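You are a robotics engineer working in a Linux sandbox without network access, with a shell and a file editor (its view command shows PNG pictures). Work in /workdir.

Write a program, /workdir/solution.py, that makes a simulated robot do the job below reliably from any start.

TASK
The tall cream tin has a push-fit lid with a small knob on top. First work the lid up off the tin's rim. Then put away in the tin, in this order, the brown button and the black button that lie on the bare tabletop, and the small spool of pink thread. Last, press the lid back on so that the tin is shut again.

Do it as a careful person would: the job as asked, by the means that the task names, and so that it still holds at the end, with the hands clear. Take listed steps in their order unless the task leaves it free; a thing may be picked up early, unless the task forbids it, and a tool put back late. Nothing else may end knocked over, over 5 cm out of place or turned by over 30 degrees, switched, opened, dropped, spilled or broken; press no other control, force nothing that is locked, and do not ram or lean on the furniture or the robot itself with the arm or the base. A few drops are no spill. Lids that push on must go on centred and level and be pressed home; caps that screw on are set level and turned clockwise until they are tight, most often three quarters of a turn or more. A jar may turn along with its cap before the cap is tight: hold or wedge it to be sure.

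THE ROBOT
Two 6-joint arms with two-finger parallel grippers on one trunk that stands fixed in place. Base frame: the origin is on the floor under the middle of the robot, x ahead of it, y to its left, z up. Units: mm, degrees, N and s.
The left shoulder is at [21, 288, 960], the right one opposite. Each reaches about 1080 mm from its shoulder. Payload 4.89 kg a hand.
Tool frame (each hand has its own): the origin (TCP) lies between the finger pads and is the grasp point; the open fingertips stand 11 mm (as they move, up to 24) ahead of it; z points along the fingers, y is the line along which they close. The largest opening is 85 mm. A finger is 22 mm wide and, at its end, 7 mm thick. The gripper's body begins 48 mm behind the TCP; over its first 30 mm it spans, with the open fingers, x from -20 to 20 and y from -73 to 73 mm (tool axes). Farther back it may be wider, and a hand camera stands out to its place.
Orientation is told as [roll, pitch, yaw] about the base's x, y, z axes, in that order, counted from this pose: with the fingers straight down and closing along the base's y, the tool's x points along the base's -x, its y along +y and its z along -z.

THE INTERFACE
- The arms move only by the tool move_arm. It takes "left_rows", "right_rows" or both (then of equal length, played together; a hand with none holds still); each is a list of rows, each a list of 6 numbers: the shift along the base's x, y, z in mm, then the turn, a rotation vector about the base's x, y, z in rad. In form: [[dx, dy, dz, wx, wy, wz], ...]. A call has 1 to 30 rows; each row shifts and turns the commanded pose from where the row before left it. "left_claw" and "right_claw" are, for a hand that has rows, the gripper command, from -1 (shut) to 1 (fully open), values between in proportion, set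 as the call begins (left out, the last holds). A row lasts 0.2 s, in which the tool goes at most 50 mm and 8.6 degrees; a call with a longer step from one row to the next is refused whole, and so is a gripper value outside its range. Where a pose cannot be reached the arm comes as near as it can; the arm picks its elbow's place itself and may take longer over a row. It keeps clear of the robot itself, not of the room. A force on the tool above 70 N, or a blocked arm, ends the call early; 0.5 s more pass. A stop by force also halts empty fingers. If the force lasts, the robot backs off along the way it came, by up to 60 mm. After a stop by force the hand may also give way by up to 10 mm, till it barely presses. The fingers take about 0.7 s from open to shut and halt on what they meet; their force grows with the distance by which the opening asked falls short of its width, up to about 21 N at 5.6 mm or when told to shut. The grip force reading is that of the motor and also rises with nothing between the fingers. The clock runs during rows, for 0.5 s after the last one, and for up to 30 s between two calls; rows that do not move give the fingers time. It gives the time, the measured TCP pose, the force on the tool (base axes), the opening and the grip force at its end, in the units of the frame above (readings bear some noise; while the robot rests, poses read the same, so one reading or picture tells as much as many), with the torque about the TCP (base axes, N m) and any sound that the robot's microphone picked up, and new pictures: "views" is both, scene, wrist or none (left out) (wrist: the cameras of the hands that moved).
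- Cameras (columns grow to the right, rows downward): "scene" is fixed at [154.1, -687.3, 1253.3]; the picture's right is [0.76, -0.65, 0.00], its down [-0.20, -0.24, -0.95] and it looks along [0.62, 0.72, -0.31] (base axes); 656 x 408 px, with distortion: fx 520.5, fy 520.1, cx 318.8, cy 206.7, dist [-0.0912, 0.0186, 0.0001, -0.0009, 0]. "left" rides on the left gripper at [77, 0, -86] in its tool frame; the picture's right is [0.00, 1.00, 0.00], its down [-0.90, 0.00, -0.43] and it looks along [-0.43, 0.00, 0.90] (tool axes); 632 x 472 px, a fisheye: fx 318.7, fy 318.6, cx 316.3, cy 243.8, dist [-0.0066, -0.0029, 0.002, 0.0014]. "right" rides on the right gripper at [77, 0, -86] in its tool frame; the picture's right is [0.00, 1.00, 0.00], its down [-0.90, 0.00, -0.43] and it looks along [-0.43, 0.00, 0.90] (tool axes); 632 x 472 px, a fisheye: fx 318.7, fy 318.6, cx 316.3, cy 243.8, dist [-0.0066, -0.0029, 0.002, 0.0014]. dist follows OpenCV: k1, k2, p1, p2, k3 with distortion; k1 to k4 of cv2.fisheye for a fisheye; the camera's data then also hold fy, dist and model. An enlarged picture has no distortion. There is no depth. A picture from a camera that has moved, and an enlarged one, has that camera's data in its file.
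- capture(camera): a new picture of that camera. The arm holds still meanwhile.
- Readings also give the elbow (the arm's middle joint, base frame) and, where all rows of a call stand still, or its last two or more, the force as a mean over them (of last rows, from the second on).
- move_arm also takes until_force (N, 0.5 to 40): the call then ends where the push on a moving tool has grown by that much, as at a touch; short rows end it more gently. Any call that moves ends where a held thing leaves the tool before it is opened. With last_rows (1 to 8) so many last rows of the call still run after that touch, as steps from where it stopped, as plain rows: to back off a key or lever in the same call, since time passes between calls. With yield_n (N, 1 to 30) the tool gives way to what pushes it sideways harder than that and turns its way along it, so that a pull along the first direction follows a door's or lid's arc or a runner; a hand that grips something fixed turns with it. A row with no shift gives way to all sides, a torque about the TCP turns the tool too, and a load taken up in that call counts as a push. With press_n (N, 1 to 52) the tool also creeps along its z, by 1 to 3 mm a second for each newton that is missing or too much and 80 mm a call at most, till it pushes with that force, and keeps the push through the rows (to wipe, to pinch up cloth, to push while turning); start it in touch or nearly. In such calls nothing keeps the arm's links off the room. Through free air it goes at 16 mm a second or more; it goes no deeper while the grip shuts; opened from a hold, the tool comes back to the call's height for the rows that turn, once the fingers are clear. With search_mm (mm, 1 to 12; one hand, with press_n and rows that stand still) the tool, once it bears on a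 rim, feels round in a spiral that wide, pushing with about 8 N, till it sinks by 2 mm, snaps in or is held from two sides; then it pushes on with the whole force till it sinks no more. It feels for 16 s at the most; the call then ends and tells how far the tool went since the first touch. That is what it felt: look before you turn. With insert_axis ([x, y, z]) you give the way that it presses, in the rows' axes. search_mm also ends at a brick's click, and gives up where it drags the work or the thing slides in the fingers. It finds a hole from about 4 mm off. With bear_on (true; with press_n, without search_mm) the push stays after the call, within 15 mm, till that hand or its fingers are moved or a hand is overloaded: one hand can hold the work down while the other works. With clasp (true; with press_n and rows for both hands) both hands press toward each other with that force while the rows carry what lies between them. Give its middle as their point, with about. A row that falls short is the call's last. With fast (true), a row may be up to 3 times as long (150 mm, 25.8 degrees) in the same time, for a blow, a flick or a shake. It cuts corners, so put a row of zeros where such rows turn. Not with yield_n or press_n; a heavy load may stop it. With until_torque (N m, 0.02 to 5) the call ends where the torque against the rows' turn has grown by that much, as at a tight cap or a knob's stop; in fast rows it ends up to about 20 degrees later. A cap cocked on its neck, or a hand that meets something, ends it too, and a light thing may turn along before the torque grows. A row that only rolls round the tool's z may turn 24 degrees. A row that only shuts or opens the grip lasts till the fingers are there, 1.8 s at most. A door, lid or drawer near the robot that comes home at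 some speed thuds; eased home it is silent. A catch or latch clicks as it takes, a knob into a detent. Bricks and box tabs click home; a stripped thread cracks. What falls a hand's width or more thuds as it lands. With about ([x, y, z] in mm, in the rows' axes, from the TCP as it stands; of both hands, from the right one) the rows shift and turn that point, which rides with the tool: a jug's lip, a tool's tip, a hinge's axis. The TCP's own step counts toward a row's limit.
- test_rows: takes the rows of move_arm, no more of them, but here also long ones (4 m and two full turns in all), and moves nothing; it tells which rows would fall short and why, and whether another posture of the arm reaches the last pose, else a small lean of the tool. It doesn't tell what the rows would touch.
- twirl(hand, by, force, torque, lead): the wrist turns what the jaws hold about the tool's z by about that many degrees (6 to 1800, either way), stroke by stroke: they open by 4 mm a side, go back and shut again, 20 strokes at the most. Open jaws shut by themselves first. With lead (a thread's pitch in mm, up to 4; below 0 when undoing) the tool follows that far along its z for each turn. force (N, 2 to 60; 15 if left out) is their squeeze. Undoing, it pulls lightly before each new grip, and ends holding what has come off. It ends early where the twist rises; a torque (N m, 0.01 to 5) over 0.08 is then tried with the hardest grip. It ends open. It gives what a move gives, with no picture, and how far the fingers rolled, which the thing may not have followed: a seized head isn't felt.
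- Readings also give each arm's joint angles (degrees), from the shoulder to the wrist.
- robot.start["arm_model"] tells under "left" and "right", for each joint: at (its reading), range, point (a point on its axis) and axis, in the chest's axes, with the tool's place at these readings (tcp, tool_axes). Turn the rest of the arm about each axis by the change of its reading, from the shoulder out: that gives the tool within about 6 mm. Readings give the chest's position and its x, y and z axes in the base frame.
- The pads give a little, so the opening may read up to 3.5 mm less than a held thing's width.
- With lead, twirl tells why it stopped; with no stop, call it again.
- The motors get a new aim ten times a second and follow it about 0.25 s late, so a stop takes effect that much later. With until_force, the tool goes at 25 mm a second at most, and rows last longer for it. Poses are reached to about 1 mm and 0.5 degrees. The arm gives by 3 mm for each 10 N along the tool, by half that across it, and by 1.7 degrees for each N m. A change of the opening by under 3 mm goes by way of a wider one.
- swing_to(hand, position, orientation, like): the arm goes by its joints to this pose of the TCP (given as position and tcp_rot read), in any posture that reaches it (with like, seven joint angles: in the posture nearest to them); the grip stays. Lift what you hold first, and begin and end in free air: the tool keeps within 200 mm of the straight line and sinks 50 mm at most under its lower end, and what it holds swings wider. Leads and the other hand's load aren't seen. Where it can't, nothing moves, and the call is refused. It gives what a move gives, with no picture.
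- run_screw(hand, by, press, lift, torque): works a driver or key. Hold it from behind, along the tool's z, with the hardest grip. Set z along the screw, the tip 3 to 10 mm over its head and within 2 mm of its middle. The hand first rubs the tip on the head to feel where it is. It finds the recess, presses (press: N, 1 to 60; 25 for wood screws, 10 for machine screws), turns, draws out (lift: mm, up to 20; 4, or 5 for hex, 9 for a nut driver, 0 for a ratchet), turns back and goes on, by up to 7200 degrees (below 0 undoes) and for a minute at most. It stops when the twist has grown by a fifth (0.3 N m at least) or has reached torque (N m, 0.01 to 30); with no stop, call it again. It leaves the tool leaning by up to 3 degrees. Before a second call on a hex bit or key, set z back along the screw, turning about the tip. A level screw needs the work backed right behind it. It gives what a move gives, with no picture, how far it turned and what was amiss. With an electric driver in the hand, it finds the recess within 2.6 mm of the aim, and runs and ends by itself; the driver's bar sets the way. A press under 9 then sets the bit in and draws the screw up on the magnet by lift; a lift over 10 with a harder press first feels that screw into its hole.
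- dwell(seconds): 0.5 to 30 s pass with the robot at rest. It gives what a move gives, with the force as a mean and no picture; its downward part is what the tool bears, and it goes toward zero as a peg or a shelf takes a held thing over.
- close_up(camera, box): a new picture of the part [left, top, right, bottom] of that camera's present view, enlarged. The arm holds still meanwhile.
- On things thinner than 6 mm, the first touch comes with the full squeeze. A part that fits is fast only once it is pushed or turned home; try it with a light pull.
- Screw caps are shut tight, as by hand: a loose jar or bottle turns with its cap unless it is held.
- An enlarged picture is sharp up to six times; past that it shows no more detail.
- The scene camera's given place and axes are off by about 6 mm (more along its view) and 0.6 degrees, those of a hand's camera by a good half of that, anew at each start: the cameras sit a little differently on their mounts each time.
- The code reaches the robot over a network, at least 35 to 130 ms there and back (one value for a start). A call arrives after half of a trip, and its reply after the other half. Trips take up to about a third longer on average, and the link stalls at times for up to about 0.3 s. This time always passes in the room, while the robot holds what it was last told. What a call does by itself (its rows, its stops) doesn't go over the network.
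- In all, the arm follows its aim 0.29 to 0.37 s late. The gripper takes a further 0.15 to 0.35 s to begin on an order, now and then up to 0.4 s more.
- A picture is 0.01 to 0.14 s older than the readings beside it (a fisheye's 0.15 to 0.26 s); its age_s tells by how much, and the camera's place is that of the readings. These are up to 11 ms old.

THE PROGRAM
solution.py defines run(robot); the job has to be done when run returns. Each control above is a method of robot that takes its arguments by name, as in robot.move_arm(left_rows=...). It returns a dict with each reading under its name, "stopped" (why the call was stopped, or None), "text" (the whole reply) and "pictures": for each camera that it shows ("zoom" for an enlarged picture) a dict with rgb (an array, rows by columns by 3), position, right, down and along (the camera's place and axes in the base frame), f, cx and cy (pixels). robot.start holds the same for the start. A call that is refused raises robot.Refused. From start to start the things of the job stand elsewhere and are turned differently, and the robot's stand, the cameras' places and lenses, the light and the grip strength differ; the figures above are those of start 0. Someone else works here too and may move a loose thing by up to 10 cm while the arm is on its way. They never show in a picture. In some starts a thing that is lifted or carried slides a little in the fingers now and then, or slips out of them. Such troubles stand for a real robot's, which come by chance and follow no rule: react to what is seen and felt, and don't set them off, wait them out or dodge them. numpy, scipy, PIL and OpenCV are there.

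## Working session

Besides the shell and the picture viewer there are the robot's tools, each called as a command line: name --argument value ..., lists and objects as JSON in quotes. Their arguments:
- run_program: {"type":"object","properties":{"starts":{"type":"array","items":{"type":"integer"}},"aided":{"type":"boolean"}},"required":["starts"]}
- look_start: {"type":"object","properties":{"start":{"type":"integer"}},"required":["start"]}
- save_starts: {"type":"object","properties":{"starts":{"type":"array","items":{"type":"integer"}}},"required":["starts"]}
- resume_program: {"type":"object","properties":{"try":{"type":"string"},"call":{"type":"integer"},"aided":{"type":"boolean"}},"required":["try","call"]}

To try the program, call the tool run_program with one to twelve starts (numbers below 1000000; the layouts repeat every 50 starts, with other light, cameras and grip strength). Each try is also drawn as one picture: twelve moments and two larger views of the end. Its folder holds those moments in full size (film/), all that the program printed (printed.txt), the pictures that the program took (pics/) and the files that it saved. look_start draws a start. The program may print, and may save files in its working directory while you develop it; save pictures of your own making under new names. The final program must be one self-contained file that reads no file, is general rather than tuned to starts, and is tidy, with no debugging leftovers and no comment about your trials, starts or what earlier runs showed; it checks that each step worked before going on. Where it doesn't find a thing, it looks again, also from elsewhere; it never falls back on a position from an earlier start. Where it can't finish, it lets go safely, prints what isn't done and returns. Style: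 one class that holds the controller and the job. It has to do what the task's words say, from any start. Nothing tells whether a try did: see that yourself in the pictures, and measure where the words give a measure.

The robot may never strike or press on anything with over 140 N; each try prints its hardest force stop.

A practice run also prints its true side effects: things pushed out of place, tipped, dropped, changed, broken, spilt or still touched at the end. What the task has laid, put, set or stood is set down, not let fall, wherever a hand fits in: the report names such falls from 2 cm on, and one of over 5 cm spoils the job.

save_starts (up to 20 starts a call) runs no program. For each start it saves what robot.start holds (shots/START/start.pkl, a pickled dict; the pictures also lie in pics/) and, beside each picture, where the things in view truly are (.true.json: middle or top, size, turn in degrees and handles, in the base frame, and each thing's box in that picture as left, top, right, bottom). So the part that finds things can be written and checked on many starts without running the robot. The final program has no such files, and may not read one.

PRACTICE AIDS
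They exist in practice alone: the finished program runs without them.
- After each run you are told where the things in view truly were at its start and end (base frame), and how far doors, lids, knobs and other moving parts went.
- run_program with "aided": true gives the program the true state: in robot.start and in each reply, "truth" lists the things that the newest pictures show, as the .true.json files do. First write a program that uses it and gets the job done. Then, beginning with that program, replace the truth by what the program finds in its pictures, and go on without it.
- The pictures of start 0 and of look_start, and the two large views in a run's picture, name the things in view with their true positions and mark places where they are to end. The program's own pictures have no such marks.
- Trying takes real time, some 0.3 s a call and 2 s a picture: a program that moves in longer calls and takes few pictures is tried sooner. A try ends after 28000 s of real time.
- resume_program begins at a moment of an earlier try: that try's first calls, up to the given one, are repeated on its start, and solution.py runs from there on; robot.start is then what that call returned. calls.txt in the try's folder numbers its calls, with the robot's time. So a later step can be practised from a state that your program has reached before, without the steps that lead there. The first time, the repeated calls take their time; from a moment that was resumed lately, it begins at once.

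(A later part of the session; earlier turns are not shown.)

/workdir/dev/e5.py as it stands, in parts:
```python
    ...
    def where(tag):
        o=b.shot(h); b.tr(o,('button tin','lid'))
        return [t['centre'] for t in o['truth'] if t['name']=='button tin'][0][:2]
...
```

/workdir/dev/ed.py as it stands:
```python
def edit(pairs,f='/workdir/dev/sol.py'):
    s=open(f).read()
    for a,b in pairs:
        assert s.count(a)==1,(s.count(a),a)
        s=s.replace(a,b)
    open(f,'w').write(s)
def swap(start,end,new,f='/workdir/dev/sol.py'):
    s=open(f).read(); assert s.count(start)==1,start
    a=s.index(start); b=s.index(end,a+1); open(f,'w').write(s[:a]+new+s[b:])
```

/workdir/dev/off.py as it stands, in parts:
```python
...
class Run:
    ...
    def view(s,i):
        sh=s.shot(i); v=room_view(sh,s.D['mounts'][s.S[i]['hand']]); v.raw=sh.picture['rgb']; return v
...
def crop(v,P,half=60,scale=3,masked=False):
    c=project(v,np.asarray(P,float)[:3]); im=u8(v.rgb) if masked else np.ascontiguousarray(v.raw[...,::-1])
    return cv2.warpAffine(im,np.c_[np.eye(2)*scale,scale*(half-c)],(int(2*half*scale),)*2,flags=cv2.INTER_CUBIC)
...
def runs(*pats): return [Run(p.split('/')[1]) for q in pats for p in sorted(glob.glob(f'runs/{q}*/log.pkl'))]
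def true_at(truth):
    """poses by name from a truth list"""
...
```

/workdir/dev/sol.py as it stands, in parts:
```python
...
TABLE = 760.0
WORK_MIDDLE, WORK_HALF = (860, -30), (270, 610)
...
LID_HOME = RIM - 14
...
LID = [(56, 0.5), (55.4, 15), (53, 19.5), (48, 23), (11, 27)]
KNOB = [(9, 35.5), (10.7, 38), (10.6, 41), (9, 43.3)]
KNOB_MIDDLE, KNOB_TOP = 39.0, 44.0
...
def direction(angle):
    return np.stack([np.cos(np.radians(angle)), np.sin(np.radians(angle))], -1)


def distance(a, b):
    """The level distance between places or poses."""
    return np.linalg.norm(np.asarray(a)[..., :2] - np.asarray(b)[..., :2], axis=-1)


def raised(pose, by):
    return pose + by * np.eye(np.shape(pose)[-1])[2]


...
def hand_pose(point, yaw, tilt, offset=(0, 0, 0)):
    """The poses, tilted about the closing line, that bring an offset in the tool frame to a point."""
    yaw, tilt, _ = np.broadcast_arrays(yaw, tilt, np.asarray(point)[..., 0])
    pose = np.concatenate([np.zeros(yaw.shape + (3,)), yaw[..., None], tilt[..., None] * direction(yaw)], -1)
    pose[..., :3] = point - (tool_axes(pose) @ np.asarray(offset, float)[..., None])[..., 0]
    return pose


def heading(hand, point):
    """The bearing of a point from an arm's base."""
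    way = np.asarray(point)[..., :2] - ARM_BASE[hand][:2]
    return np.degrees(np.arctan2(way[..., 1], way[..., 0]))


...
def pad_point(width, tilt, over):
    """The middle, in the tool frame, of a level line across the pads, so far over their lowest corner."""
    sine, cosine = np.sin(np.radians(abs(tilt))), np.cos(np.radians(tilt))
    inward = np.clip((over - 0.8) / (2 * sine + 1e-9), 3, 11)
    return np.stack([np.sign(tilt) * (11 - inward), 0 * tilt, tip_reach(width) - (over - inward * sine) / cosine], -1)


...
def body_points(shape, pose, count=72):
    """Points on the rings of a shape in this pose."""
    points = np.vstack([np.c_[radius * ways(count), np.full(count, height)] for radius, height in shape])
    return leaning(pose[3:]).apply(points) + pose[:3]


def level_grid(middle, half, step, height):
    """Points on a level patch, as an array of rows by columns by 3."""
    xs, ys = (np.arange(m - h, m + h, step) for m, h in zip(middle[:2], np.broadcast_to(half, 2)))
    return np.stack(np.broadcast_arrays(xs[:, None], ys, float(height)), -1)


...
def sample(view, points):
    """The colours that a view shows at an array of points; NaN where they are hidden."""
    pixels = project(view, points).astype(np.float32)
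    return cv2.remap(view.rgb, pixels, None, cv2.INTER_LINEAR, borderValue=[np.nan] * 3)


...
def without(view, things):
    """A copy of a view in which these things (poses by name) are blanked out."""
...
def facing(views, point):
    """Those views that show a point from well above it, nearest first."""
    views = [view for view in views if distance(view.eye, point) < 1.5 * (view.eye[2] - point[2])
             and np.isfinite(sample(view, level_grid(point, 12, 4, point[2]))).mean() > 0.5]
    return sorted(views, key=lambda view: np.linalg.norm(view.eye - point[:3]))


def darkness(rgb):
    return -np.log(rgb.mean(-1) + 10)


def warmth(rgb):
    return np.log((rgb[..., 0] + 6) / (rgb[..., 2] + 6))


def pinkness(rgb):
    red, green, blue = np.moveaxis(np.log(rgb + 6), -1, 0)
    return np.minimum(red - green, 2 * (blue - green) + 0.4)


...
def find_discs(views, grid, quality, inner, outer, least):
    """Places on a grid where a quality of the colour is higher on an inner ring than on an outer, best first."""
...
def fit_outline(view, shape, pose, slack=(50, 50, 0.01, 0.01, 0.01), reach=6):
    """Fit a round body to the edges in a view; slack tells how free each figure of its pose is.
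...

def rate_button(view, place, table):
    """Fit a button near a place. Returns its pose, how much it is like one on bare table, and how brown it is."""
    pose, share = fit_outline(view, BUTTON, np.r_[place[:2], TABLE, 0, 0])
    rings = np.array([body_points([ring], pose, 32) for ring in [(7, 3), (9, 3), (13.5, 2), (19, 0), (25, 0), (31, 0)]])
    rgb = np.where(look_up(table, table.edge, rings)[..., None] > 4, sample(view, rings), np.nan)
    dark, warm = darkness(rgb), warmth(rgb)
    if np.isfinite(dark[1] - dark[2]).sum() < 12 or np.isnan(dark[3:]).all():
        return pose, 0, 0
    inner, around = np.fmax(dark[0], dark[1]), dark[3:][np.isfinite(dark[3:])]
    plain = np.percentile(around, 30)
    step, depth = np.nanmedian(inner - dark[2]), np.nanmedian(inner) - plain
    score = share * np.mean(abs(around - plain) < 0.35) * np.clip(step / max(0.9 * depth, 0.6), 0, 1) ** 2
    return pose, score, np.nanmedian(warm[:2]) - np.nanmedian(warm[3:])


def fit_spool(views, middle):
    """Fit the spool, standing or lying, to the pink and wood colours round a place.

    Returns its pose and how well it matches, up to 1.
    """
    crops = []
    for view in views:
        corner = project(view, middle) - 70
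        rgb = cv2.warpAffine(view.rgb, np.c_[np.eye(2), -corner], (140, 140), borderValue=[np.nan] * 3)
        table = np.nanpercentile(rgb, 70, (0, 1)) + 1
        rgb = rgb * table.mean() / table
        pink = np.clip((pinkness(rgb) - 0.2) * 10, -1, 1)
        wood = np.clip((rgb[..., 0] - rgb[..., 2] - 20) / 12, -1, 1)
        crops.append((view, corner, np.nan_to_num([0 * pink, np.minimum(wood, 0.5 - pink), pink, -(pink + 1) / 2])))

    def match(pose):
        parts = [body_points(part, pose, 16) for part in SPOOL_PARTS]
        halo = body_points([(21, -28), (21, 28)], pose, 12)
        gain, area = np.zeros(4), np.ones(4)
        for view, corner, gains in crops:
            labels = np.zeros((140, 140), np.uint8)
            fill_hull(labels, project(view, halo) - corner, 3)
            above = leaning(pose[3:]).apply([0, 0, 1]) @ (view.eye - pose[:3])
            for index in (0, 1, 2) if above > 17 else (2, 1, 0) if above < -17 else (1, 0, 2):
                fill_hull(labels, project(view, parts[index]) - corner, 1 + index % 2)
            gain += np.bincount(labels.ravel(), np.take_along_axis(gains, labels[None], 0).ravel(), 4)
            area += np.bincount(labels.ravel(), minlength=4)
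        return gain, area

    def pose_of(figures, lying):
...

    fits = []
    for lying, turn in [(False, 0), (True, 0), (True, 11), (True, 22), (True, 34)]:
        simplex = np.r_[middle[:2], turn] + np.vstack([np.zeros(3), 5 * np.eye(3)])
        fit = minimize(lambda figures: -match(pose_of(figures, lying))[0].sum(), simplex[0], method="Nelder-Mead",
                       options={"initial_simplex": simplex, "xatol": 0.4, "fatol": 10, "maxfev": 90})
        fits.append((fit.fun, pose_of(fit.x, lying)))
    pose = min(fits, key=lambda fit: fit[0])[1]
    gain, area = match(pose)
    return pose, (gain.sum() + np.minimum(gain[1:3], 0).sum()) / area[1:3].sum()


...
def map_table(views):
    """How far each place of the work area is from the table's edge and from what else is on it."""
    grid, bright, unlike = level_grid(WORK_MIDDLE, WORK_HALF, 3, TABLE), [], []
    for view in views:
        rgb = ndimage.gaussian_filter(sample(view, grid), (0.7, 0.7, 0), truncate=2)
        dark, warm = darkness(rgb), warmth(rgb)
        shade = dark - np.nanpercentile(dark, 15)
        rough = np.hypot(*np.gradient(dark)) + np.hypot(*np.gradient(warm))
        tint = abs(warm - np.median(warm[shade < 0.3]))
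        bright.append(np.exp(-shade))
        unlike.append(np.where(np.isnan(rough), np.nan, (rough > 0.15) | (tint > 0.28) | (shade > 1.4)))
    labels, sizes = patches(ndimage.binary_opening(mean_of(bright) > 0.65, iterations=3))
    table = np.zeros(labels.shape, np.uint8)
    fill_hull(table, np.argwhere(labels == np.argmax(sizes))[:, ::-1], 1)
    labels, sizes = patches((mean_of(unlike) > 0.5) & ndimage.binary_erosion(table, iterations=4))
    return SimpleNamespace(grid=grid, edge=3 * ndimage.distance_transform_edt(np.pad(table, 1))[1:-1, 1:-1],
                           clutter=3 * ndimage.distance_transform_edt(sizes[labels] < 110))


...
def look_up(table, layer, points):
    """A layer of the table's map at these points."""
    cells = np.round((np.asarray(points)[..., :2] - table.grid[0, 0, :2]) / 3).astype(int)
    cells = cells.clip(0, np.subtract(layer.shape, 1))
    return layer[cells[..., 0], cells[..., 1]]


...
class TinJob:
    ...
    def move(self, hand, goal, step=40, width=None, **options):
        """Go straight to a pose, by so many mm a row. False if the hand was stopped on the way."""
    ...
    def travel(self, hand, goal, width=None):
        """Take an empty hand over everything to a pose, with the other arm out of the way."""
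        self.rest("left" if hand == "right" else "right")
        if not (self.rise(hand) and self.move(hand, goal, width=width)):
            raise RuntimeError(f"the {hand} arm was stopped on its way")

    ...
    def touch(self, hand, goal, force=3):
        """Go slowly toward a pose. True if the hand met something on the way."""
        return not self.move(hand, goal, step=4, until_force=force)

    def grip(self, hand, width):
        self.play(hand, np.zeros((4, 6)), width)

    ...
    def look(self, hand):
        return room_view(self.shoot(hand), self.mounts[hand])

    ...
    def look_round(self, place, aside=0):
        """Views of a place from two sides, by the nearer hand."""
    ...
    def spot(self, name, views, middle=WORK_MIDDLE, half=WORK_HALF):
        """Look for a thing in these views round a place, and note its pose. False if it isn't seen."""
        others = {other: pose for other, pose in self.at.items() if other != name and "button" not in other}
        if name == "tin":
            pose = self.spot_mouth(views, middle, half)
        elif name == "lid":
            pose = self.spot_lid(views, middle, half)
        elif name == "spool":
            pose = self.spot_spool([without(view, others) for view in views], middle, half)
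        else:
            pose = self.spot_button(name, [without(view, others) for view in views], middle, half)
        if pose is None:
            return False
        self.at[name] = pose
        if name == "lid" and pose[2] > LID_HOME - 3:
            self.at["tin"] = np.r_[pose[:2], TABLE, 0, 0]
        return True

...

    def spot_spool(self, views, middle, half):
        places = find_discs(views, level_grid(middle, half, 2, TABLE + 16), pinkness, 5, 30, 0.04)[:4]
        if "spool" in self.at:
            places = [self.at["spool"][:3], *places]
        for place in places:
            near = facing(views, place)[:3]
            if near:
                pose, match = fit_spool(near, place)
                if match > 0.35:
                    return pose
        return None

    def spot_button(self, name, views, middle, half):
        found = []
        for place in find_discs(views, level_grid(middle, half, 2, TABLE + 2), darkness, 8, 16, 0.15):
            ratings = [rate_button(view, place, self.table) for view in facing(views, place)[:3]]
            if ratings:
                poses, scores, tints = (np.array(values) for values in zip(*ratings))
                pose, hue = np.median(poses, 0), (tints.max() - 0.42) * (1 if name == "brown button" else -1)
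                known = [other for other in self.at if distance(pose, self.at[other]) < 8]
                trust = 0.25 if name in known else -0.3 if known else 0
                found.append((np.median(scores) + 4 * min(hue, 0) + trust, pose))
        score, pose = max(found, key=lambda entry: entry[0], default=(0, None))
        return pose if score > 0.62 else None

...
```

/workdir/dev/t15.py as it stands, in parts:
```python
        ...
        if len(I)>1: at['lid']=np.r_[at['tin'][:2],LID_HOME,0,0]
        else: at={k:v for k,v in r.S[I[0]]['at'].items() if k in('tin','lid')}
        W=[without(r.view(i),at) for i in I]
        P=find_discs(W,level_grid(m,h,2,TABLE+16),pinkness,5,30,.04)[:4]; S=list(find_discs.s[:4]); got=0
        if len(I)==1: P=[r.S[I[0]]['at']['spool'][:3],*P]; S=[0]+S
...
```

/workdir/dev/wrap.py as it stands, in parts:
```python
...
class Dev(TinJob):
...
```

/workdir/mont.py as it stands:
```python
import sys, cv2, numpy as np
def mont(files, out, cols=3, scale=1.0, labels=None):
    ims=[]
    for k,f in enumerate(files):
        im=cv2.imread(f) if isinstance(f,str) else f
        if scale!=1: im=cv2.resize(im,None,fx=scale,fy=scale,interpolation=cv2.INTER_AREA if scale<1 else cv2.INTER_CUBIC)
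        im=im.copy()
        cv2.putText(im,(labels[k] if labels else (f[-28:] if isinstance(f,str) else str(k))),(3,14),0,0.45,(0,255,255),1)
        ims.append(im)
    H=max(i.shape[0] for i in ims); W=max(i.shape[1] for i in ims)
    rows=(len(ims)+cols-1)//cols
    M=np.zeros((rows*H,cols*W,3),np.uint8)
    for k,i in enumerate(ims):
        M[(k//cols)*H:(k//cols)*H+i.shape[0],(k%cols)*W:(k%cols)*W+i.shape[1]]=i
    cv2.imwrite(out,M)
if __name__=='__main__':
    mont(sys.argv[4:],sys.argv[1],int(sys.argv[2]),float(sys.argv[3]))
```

View /workdir/view/a.jpg

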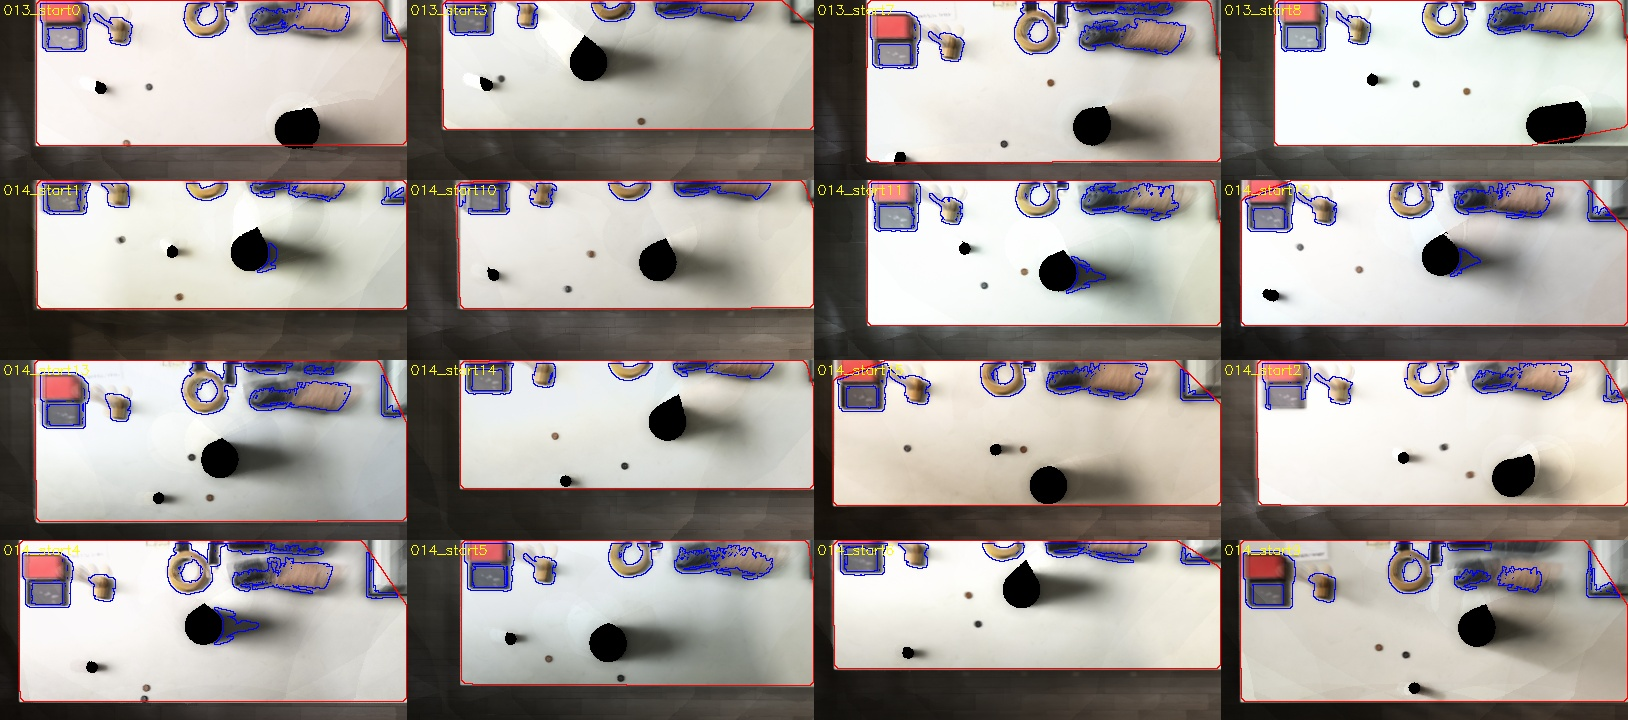

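```bash
cd /workdir; sed -i 's/(tint > 0.28) | (shade > 1.4)))/(tint > 0.28) | (shade > 2)))/' dev/sol.py; cat > /tmp/v.py <<'E'
import sys; sys.path.insert(0,'dev')
from off import *
ims=[];L=[]
C=[('013_start8',17,[1080,165,774]),('014_start4',19,[1067,236,774]),('014_start13',13,[960,-47,781]),('014_start12',16,[1068,464,774]),('014_start9',27,[1005,57,774]),('014_start1',18,[882,189,781]),('014_start1',10,[912,63,781]),('014_start11',10,[922,127,781])]
C=[(Run(n).view(i),p,f'{n[9:]}#{i}') for n,i,p in C]
for n,p in [('014_start11',[922,127,781]),('014_start13',[714,104,781]),('013_start8',[888,125,781]),('013_start0',[863,277,781])]:
    r=Run(n); C+=[(v,p,n[9:]+' sv') for v in facing([r.view(i) for i in range(8)],np.array(p,float))[:3]]
for v,p,l in C:
    ims.append(crop(v,p,35,3.2,True)); L.append(l)
    if 'sv' in l:
        e=v.eye-p; e[2]=0; e/=np.linalg.norm(e)
        print(l,sample(v,np.array([[p+13*e+[0,0,-6],p+np.array([7,0,21.5]),p+np.array([-7,0,21.5]),p+np.array([0,40,-21])]]))[0].round().astype(int).tolist())
mont(ims,'view/a.jpg',7,1,L)
E
python3 /tmp/v.py
```

```text
11 sv [[140, 108, 117], [255, 255, 244], [255, 255, 236], [-9223372036854775808, -9223372036854775808, -9223372036854775808]]
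11 sv [[98, 75, 82], [253, 254, 215], [251, 244, 201], [252, 255, 255]]
11 sv [[255, 254, 255], [255, 255, 255], [255, 255, 252], [255, 255, 255]]
13 sv [[207, 183, 152], [221, 170, 110], [221, 173, 118], [217, 217, 206]]
13 sv [[154, 118, 78], [206, 159, 104], [207, 162, 111], [204, 203, 193]]
13 sv [[252, 168, 192], [231, 178, 117], [224, 175, 119], [231, 228, 217]]
8 sv [[122, 89, 82], [255, 253, 204], [255, 254, 208], [254, 255, 255]]
8 sv [[103, 72, 68], [244, 227, 173], [244, 232, 181], [246, 255, 255]]
8 sv [[253, 250, 255], [252, 254, 228], [252, 255, 224], [251, 254, 255]]
0 sv [[229, 170, 175], [255, 255, 255], [255, 255, 251], [255, 255, 255]]
0 sv [[124, 82, 82], [255, 255, 207], [255, 255, 189], [255, 255, 255]]
0 sv [[126, 80, 82], [255, 255, 210], [255, 255, 216], [255, 255, 255]]
```

View /workdir/view/a.jpg

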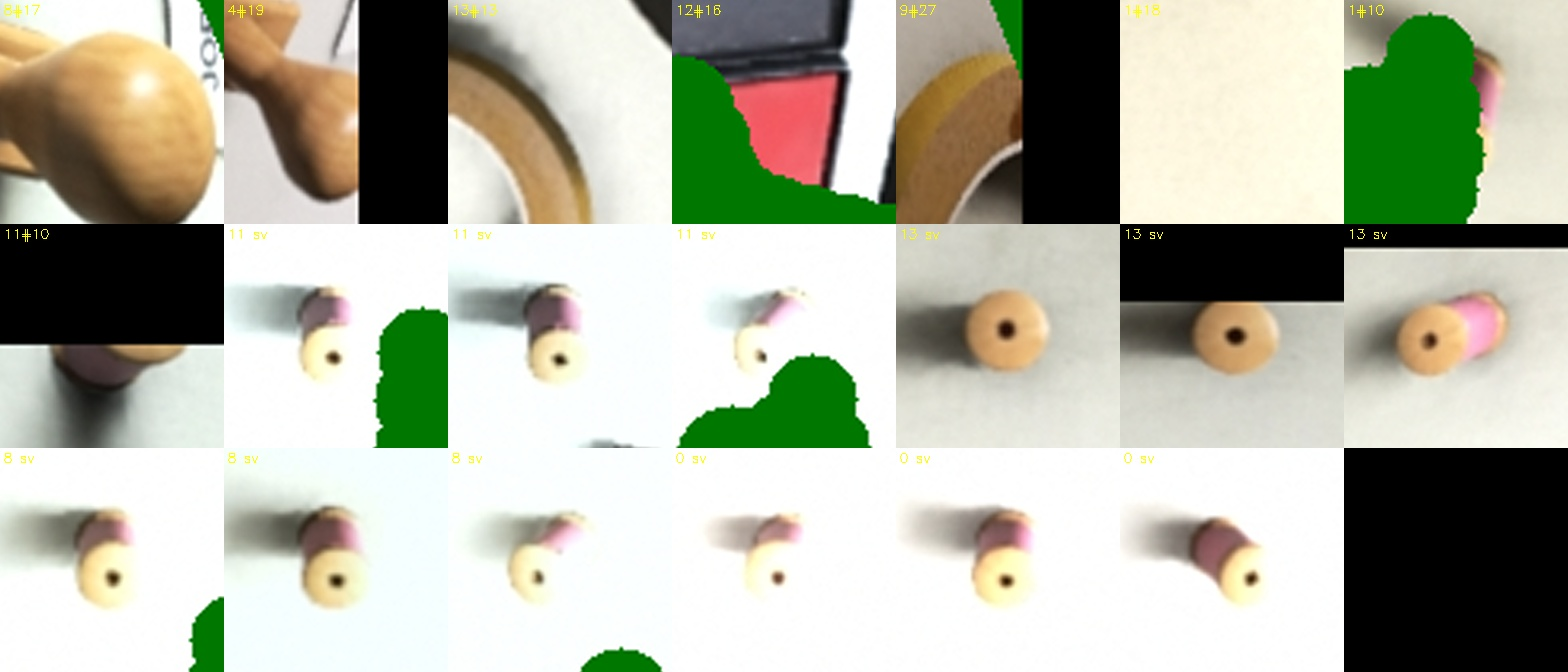

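```bash
cd /workdir; cat > /tmp/e4.py <<'E'
from ed import *
edit([('''        table = np.nanpercentile(rgb, 70, (0, 1)) + 1
        rgb = rgb * table.mean() / table
        pink = np.clip((pinkness(rgb) - 0.2) * 10, -1, 1)
        wood = np.clip((rgb[..., 0] - rgb[..., 2] - 20) / 12, -1, 1)
        crops.append((view, corner, np.nan_to_num([0 * pink, np.minimum(wood, 0.5 - pink), pink, -(pink + 1) / 2])))
''','''        glare = rgb[..., 1] > 244
        table = np.nanpercentile(rgb, 70, (0, 1)) + 1
        rgb = rgb * table.mean() / table
        pink = np.clip((pinkness(rgb) - 0.17) * 10, np.where(glare, -0.15, -1), 1)
        wood = np.clip((rgb[..., 0] - rgb[..., 2] - np.where(glare, 8, 20)) / 12, np.where(glare, -0.15, -1), 1)
        gains = [0 * pink, np.minimum(wood, 0.5 - pink), pink, -np.maximum(pink, 0.7 * wood).clip(0)]
        crops.append((view, corner, np.nan_to_num(gains)))
'''),
('''        gain, area = np.zeros(4), np.ones(4)
''','''        gain, weight = np.zeros(4), np.ones(4)
'''),
('''            gain += np.bincount(labels.ravel(), np.take_along_axis(gains, labels[None], 0).ravel(), 4)
            area += np.bincount(labels.ravel(), minlength=4)
        return gain, area
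''','''            values = np.take_along_axis(gains, labels[None], 0).ravel()
            gain += np.bincount(labels.ravel(), values, 4)
            weight += np.bincount(labels.ravel(), 0.3 + 0.7 * abs(values), 4)
        return gain, weight
'''),
('''    gain, area = match(pose)
    return pose, (gain.sum() + np.minimum(gain[1:3], 0).sum()) / area[1:3].sum()
''','''    gain, weight = match(pose)
    return pose, (gain.sum() + np.minimum(gain[1:], 0).sum()) / weight[1:3].sum()
'''),
])
edit([("P=find_discs(W,level_grid(m,h,2,TABLE+16),pinkness,5,30,.04)[:4]; S=list(find_discs.s[:4]); got=0","P=list(find_discs(W,level_grid(m,h,2,TABLE+16),pinkness,5,30,.04)[:3]); S=list(find_discs.s[:3]); got=0; P+=list(find_discs(W,level_grid(m,h,2,TABLE+43),warmth,9,22,.1)[:3]-[0,0,22]); S+=list(-find_discs.s[:3])"),("if k in('tin','lid')","if k!='spool'")],'dev/t15.py')
E
PYTHONPATH=dev python3 /tmp/e4.py; time python3 dev/t15.py 013 014
```

```text
true
014_start1 7 [913.01  62.32 781.5    0.    -0.  ] 0.31 0.12 1.2
014_start1 10 [912.08  63.09 781.5    0.    -0.  ] 0.07 0.29 0.1
014_start1 24 [912.4   61.74 781.5    0.     0.  ] 0.0 0.29 1.3
014_start11 7 [921.99 125.42 781.5    0.    -0.  ] 0.19 0.31 1.6
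014_start11 10 [923.85 128.79 781.5    0.    -0.  ] 0.14 0.33 2.6
014_start14 17 [765.8  104.96 781.5    0.    -0.  ] -0.34 0.45 2.1
013_start8 14 [890.64 128.61 781.5    0.    -0.  ] 0.4 0.46 4.5
013_start0 17 [862.19 277.93 781.5    0.     0.  ] 0.0 0.5 1.2
014_start11 18 [921.82 126.19 781.5    0.     0.  ] 0.0 0.52 0.8
013_start8 7 [886.62 122.88 781.5    0.    -0.  ] 0.21 0.55 2.5
013_start0 7 [862.55 276.3  781.5    0.    -0.  ] 0.29 0.56 0.8
014_start12 7 [780.48 422.32 781.5    0.    -0.  ] 0.29 0.56 0.9
false
013_start0 24 [1072.21  412.68  774.     -4.46   89.89] 0.35 0.37 249.4
013_start0 24 [1069.96  413.74  774.      4.64  -89.88] -0.66 0.35 248.1
014_start12 16 [1069.48  462.32  774.     -6.15   89.79] -0.72 0.24 291.2
014_start5 24 [1078.92  304.7   774.     -1.64  -89.99] -0.63 0.2 250.6
014_start9 27 [1009.62   53.81  774.     89.91    4.11] 0.7 0.12 227.0
014_start15 11 [1037.6    18.29  774.     54.71   71.46] -0.51 0.1 179.3
014_start13 8 [964.46 -18.43 781.5    0.     0.  ] 0.16 0.08 278.8
013_start8 17 [1059.8   -45.7   774.     -6.75   89.75] -0.68 0.03 242.2
014_start11 18 [1098.69  164.24  774.     84.75  -30.29] -0.26 0.03 180.6
014_start15 19 [1041.95  -16.25  774.    -50.83   74.27] -0.58 0.03 189.7
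errs [1.  2.5 4.6]
real	3m29.870s
user	3m25.664s
sys	0m4.027s
```

```bash
cd /workdir; cat > /tmp/e5.py <<'E'
from ed import *
edit([('''        wood = np.clip((rgb[..., 0] - rgb[..., 2] - np.where(glare, 8, 20)) / 12, np.where(glare, -0.15, -1), 1)
        gains = [0 * pink, np.minimum(wood, 0.5 - pink), pink, -np.maximum(pink, 0.7 * wood).clip(0)]
''','''        yellow = (rgb[..., 0] - rgb[..., 2]) / 12
        wood = np.clip(yellow - np.where(glare, 0.7, 1.7), np.where(glare, -0.15, -1), 1)
        gains = [0 * pink, np.minimum(wood, 0.5 - pink), pink, -np.maximum(pink, (yellow - 3).clip(0, 0.7))]
''')])
swap('    def spot_spool(self','    def spot_button(self','''    def spot_spool(self, views, middle, half):
        last = self.at.get("spool")
        places = [] if last is None else [last[:3]]
        places += [*find_discs(views, level_grid(middle, half, 2, TABLE + 16), pinkness, 5, 30, 0.04)[:3],
                   *raised(find_discs(views, level_grid(middle, half, 2, TABLE + 43), warmth, 9, 22, 0.1)[:3], -22)]
        for place in places:
            near = facing(views, place)[:3]
            if near:
                pose, match = fit_spool(near, place)
                known = last is not None and distance(pose, last) < 10
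                if match > (0.2 if known or len(near) > 1 else 0.42):
                    return pose
        return None

''')
edit([('''        others = {other: pose for other, pose in self.at.items() if other != name and "button" not in other}
''','''        others = {other: pose for other, pose in self.at.items() if other[-5:] != name[-5:]}
''')])
E
PYTHONPATH=dev python3 /tmp/e5.py; time python3 dev/t15.py 014_start1 013_start0 013_start8
```

```text
true
014_start1 10 [911.75  62.79 781.5    0.    -0.  ] 0.07 0.3 0.3
014_start11 7 [922.01 125.38 781.5    0.    -0.  ] 0.19 0.31 1.6
014_start11 10 [923.83 128.79 781.5    0.    -0.  ] 0.14 0.32 2.6
014_start14 17 [765.91 105.05 781.5    0.    -0.  ] -0.34 0.44 2.2
013_start8 14 [890.76 128.72 781.5    0.    -0.  ] 0.4 0.46 4.6
013_start0 17 [862.19 277.93 781.5    0.     0.  ] 0.0 0.49 1.2
014_start11 18 [921.82 126.23 781.5    0.     0.  ] 0.0 0.52 0.8
014_start1 7 [912.77  62.33 781.5    0.    -0.  ] 0.31 0.53 1.0
014_start12 7 [780.84 422.07 781.5    0.    -0.  ] 0.29 0.57 0.9
014_start13 15 [710.76 105.82 781.5    0.     0.  ] 0.39 0.57 3.7
013_start0 7 [862.81 276.82 781.5    0.    -0.  ] 0.29 0.59 0.3
013_start8 7 [886.59 122.88 781.5    0.    -0.  ] 0.21 0.6 2.5
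false
013_start0 24 [1072.21  412.68  774.     -4.46   89.89] 0.35 0.37 249.4
014_start1 24 [1096.63  165.95  774.    -89.38  -10.51] -0.65 0.34 211.4
013_start0 24 [1070.15  414.85  774.      5.15  -89.85] -0.66 0.34 248.8
014_start12 16 [1067.96  463.82  774.     -7.59   89.68] 0.56 0.32 289.9
014_start15 11 [1038.2    18.82  774.     57.63   69.13] -0.51 0.26 179.8
014_start12 16 [1069.26  462.46  774.     -6.64   89.75] -0.72 0.24 290.9
014_start12 16 [831.18 439.16 774.    84.56  30.83] 0.05 0.21 52.7
014_start15 19 [1042.43  -16.88  774.    -49.3    75.3 ] -0.58 0.16 190.4
014_start13 8 [961.89 -20.   781.5    0.     0.  ] 0.16 0.14 277.2
014_start11 18 [1095.22  160.44  774.    -77.83   45.19] -0.26 0.13 176.4
errs [1.1  2.66 4.7 ]
real	2m9.408s
user	2m9.243s
sys	0m2.439s
```

```bash
cd /workdir; cat > dev/t16.py <<'E'
from off import *
rows=[]
def feats(v,place):
    pose,share=fit_outline(v,KNOB,np.r_[place[:2],place[2]-KNOB_MIDDLE,0,0])
    rgb=sample(v,np.array([body_points([q],pose,48) for q in [(5,44),(8,43),(24,26),(33,25),(42,24)]]))
    dark,warm=darkness(rgb),warmth(rgb); seen=np.isfinite(dark[2:])
    if seen.mean()<.3: return pose,[0]*6
    kw=np.nanmedian(warm[:2]); dw=np.nanmedian(warm[2:])
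    plain=np.mean(((abs(dark[2:]-np.nanmedian(dark[2:]))<.3)&(abs(warm[2:]-dw)<.1))[seen])
    return pose,[share,plain,fit_outline(v,LID,pose,reach=3)[1],kw-dw,dw,np.nanmedian(dark[:2])-np.nanmedian(dark[2:])]
for r in runs(*sys.argv[1:]):
    sets=[(list(range(8)),WORK_MIDDLE,WORK_HALF,r.D['truth'])]+[([i],r.S[i]['pose'],220,r.S[i]['truth']) for i in range(8,len(r.S)) if not r.S[i]['load'] and r.S[i]['pose'][2]>840]
    for I,m,h,T in sets:
        at=true_at(T)
        if len(I)>1: at['lid']=np.r_[at['tin'][:2],LID_HOME,0,0]
        lid=at.get('lid',np.zeros(5)); W=[r.view(i) for i in I]; got=0
        if r.name=='014_start5' and I[-1]>9: lid=np.zeros(5)
        for foot in (LID_HOME,TABLE)[:2 if len(I)==1 else 1]:
            if len(I)==1 and foot==LID_HOME and lid[2]<800: continue
            if foot==TABLE and lid[2]>800: continue
            P=find_discs(W,level_grid(m,h,2,foot+KNOB_MIDDLE),warmth,6,18,.08)
            for p,s in zip(P,find_discs.s):
                N=facing(W,p)[:3]
                if not N: continue
                F=[feats(v,p) for v in N]; q=np.median([f[0] for f in F],0); ok=distance(q,lid)<6; got|=ok
                rows.append((ok,r.name,I[-1],q[:3],round(float(s),2),np.median([f[1] for f in F],0),round(float(distance(q,lid)),1)))
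        if not got and lid[0] and facing(W,raised(lid[:3],39)) and distance(lid,m)<150: print('nocand',r.name,I[-1],lid)
pickle.dump(rows,open('/tmp/l.pkl','wb'))
for ok in (1,0):
    X=np.array([r[5] for r in rows if r[0]==ok]); print(ok,len(X)); print(np.nanpercentile(X,[0,2,10,50,90,98,100],axis=0))
f=lambda r:r[5][0]*r[5][1]*min(r[5][2]/.6,1)*min(r[5][3]/.3,1)
for r in sorted([r for r in rows if r[0]],key=f)[:8]: print(*r[1:],round(f(r),2))
print()
for r in sorted([r for r in rows if not r[0]],key=f)[::-1][:8]: print(*r[1:],round(f(r),2))
E
time python3 dev/t16.py 013 014
```

```text
1 127
[[0.33 0.45 0.49 0.42 0.01 0.14]
 [0.67 0.48 0.49 0.45 0.02 0.16]
 [0.74 0.67 0.65 0.47 0.06 0.21]
 [0.85 0.86 0.83 0.52 0.17 0.32]
 [0.95 0.92 0.91 0.56 0.28 0.47]
 [0.97 0.97 0.95 0.59 0.31 0.6 ]
 [0.99 0.97 0.95 0.6  0.33 0.62]]
0 1105
[[ 0.    0.    0.   -0.12 -0.08 -0.86]
 [ 0.29  0.07  0.03 -0.   -0.04 -0.28]
 [ 0.39  0.18  0.07  0.13  0.    0.04]
 [ 0.52  0.63  0.19  0.51  0.06  0.41]
 [ 0.65  0.83  0.38  0.67  0.15  0.98]
 [ 0.79  1.    0.46  0.8   0.28  1.38]
 [ 1.    1.    0.56  1.03  0.5   2.27]]
014_start6 20 [ 976.15 -215.99  760.  ] 0.24 [0.33 0.9  0.9  0.51 0.17 0.33] 3.2 0.3
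014_start1 17 [ 865.53 -335.7   760.  ] 0.48 [0.75 0.45 0.68 0.5  0.2  0.15] 2.3 0.34
014_start1 29 [ 865.16 -336.15  760.  ] 0.47 [0.72 0.48 0.63 0.49 0.2  0.17] 2.0 0.35
014_start1 30 [ 863.93 -336.46  760.  ] 0.48 [0.71 0.53 0.89 0.51 0.19 0.23] 2.6 0.37
014_start14 15 [ 961.94 -376.26  760.  ] 0.47 [0.67 0.58 0.83 0.48 0.22 0.19] 0.3 0.39
014_start14 23 [ 961.89 -375.75  760.  ] 0.47 [0.71 0.58 0.72 0.48 0.22 0.18] 0.3 0.41
014_start1 23 [ 865.55 -336.3   760.  ] 0.48 [0.88 0.48 0.77 0.5  0.2  0.22] 1.8 0.42
014_start1 31 [ 865.1  -337.89  760.  ] 0.49 [0.94 0.45 0.73 0.52 0.2  0.22] 0.9 0.42

014_start1 17 [ 913.42 -167.19  760.  ] 0.21 [1.   0.91 0.46 0.26 0.12 1.16] 177.3 0.59
014_start10 15 [ 870.38 -176.2   760.  ] 0.15 [1.   0.93 0.47 0.18 0.15 1.03] 176.0 0.43
014_start2 13 [ 773.62 -288.47  760.  ] 0.17 [0.81 1.   0.47 0.19 0.23 1.06] 177.4 0.4
014_start9 29 [ 866.46 -187.52  760.  ] 0.17 [0.65 0.88 0.56 0.22 0.21 0.98] 175.5 0.4
014_start4 21 [871.81 -33.71 760.  ] 0.36 [0.53 0.82 0.54 0.37 0.14 0.84] 186.2 0.39
014_start9 17 [ 865.74 -188.99  760.  ] 0.11 [1.   0.97 0.44 0.16 0.2  1.29] 174.0 0.38
014_start5 16 [ 835.88 -427.61  760.  ] 0.12 [1.   0.99 0.43 0.15 0.07 1.1 ] 938.9 0.36
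014_start14 15 [ 943.95 -201.91  760.  ] 0.15 [1.   0.89 0.43 0.17 0.13 0.98] 175.0 0.36
real	1m26.613s
user	1m26.500s
sys	0m2.391s
```

```bash
cd /workdir; cat > /tmp/e6.py <<'E'
from ed import *
edit([('''def rate_button(view, place, table):''','''def rate_lid(view, place):
    """Fit the lid's knob near a place. Returns the lid's pose, and how much the rest looks like the lid."""
    pose, share = fit_outline(view, KNOB, np.r_[place[:2], place[2] - KNOB_MIDDLE, 0, 0])
    rgb = sample(view, np.array([body_points([ring], pose) for ring in [(5, 44), (8, 43), (24, 26), (33, 25), (42, 24)]]))
    knob, dome = (part[np.isfinite(part[..., 0])] for part in (rgb[:2], rgb[2:]))
    if len(knob) < 40 or len(dome) < 60:
        return pose, 0
    dark, warm = darkness(dome), warmth(dome)
    plain = np.mean((abs(dark - np.median(dark)) < 0.3) & (abs(warm - np.median(warm)) < 0.1))
    signs = [share / 0.7, plain / 0.5, (fit_outline(view, LID, pose, reach=3)[1] / 0.6) ** 2,
             (np.median(warmth(knob)) - np.median(warm)) / 0.4]
    return pose, np.clip(signs, 0, 1).prod()


def rate_button(view, place, table):'''),
('''                if match > (0.2 if known or len(near) > 1 else 0.42):
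''','''                crowded = self.table is not None and look_up(self.table, self.table.clutter, pose) < 25
                if match > (0.2 if known else 0.5 if crowded else 0.25 if len(near) > 1 else 0.42):
''')])
E
PYTHONPATH=dev python3 /tmp/e6.py
cat > dev/mkx.py <<'E'
"""mkx.py RUN SHOT body.py : solution.py = sol + wrap, whose job is body.py's go(self), with the state of that run"""
import sys,pickle,base64,zlib; sys.path.insert(0,'dev')
from off import *
r=Run(sys.argv[1]); at=dict(r.S[int(sys.argv[2])]['at'])
a0=true_at(r.D['truth']); a0['lid']=np.r_[a0['tin'][:2],LID_HOME,0,0]
t=map_table([without(r.view(i),a0) for i in range(8)])
blob=base64.b64encode(zlib.compress(pickle.dumps(({k:v.tolist() for k,v in r.D['mounts'].items()},{k:v.tolist() for k,v in at.items()},np.minimum(t.edge,255).astype('u1').tobytes(),np.minimum(t.clutter,255).astype('u1').tobytes())))).decode()
src=open('dev/sol.py').read()+f"VERBOSE = {sys.argv[4].split() if len(sys.argv)>4 else []}; CHEAT = 0\n"+open('dev/wrap.py').read()+open(sys.argv[3]).read()+f'''
import base64, zlib
def _run(self):
    m, at, e, c = pickle.loads(zlib.decompress(base64.b64decode("{blob}")))
    self.mounts = {{k: np.array(v) for k, v in m.items()}}; self.at = {{k: np.array(v) for k, v in at.items()}}
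    g = level_grid(WORK_MIDDLE, WORK_HALF, 3, TABLE); f = lambda b: np.frombuffer(b, 'u1').reshape(g.shape[:2]) * 1.0
    self.table = SimpleNamespace(grid=g, edge=f(e), clutter=f(c))
    go(self); print('end')
Dev.run = _run
'''
open('solution.py','w').write(src); compile(src,'s','exec')
E
cat > dev/x1.py <<'E'

def lid_truth(self):
    return [t for t in self.truth if t['name'] == 'lid'][0]
def go(self):
    self.verbose = True
    self.look_round(np.array([913., -280]))
    t = lid_truth(self); print(t); c = np.array(t['centre'], float); hand = 'right'
    b = heading(hand, c)
    # wall grip at the left side, tilted outward
    g = np.r_[c[:2] + 55.5 * direction(b + 90), TABLE + 44 - 8]
    off = pad_point(2, np.array(31.), 8)
    print(off)
    pose = hand_pose(g, b, 31, off)
    self.travel(hand, raised(pose, 150), 30); self.look(hand)
    self.move(hand, raised(pose, 30), step=20); self.touch(hand, pose); self.grip(hand, 0)
    self.move(hand, raised(pose, 25), step=10); self.look(hand); print(lid_truth(self))
    place = np.array([790., -260, TABLE + 42]); b2 = heading(hand, place)
    goal = hand_pose(np.r_[place[:2] + 55.5 * direction(b2 + 90) - 8 * .515 * direction(b2), TABLE + 42 - 8 * .857], b2, 0, off)
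    self.move(hand, raised(goal, 20), step=15); self.look(hand); print(lid_truth(self))
    self.touch(hand, raised(goal, -8), force=2); self.grip(hand, 24); self.move(hand, raised(goal, 60), step=15)
    self.look_round(place); print(lid_truth(self))
E
python3 dev/mkx.py 014_start5 9 dev/x1.py
```

```text
(no output)
```

resume_program --try "014_start5" --call 43 --aided true

```text
start 5: the program ran to its end; ended at 96 s after 29 calls; force stops 0; side effects: none; picture: runs/015_start5/film.png
truly, at the start (base frame, mm): button tin middle [818.0, -24.0, 827.0], turned -110.0 degrees; button middle [771.0, 156.0, 762.0], turned -103.0 degrees; button middle [714.0, -60.0, 762.0], turned -159.0 degrees; thread spool middle [831.0, 268.0, 781.0], turned 78.0 degrees; lid middle [818.0, -24.0, 903.0], turned -110.0 degrees
truly, at the end (base frame, mm): button tin middle [818.0, -25.0, 827.0], turned -110.0 degrees; button middle [771.0, 156.0, 762.0], turned -103.0 degrees; button middle [714.0, -60.0, 762.0], turned -159.0 degrees; thread spool middle [831.0, 268.0, 781.0], turned 78.0 degrees; lid middle [782.0, -262.0, 783.0], turned 165.0 degrees; wrapped thread roll middle [1061.0, -260.0, 787.0], turned 90.0 degrees; wrapped thread roll middle [1047.0, -409.0, 791.0], turned 90.0 degrees; strip of clear wrapping film middle [1116.0, -236.0, 767.0], its own corners [[1112.0, -292.0, 766.0], [1139.0, -204.0, 793.0], [1127.0, -183.0, 770.0], [1107.0, -264.0, 784.0]], 76% lying open; zip tape middle [1107.0, -157.0, 764.0], turned to 0.3 degrees (shut 0.0, open 100.0); double-sided tape roll middle [1078.0, -83.0, 766.0], turned 90.0 degrees; waxed thread roll middle [1165.0, -254.0, 787.0], turned 90.0 degrees; wrapped thread roll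 middle [1143.0, -402.0, 789.0], turned 90.0 degrees
truly, parts that move: presser lever turns from 0 (shut) to 70 (open) degrees: -0 at the start, -0 to -0 on the way, -0 at the end; zip tape turns from 0 (shut) to 100 (open) degrees: 0.3 at the start, 0.3 to 0.3 on the way, 0.3 at the end; zip tape turns from 0 (shut) to 100 (open) degrees: 0.3 at the start, 0.3 to 0.3 on the way, 0.3 at the end; zip tape turns from 0 (shut) to 100 (open) degrees: 0.2 at the start, 0.2 to 0.2 on the way, 0.2 at the end; zip tape turns from 0 (shut) to 100 (open) degrees: -0.1 at the start, -0.1 to -0.1 on the way, -0.1 at the end; zip tape turns from 0 (shut) to 100 (open) degrees: -0 at the start, -0 to -0 on the way, -0 at the end; zip tape turns from 0 (shut) to 100 (open) degrees: 0 at the start, 0 to 0 on the way, 0 at the end; zip tape turns from 0 (shut) to 100 (open) degrees: -0 at the start, -0 to -0 on the way, -0 at the end
slips 0 searches 0 seats 0 BIGERR 0 MISS 0 t 96.2 end
```

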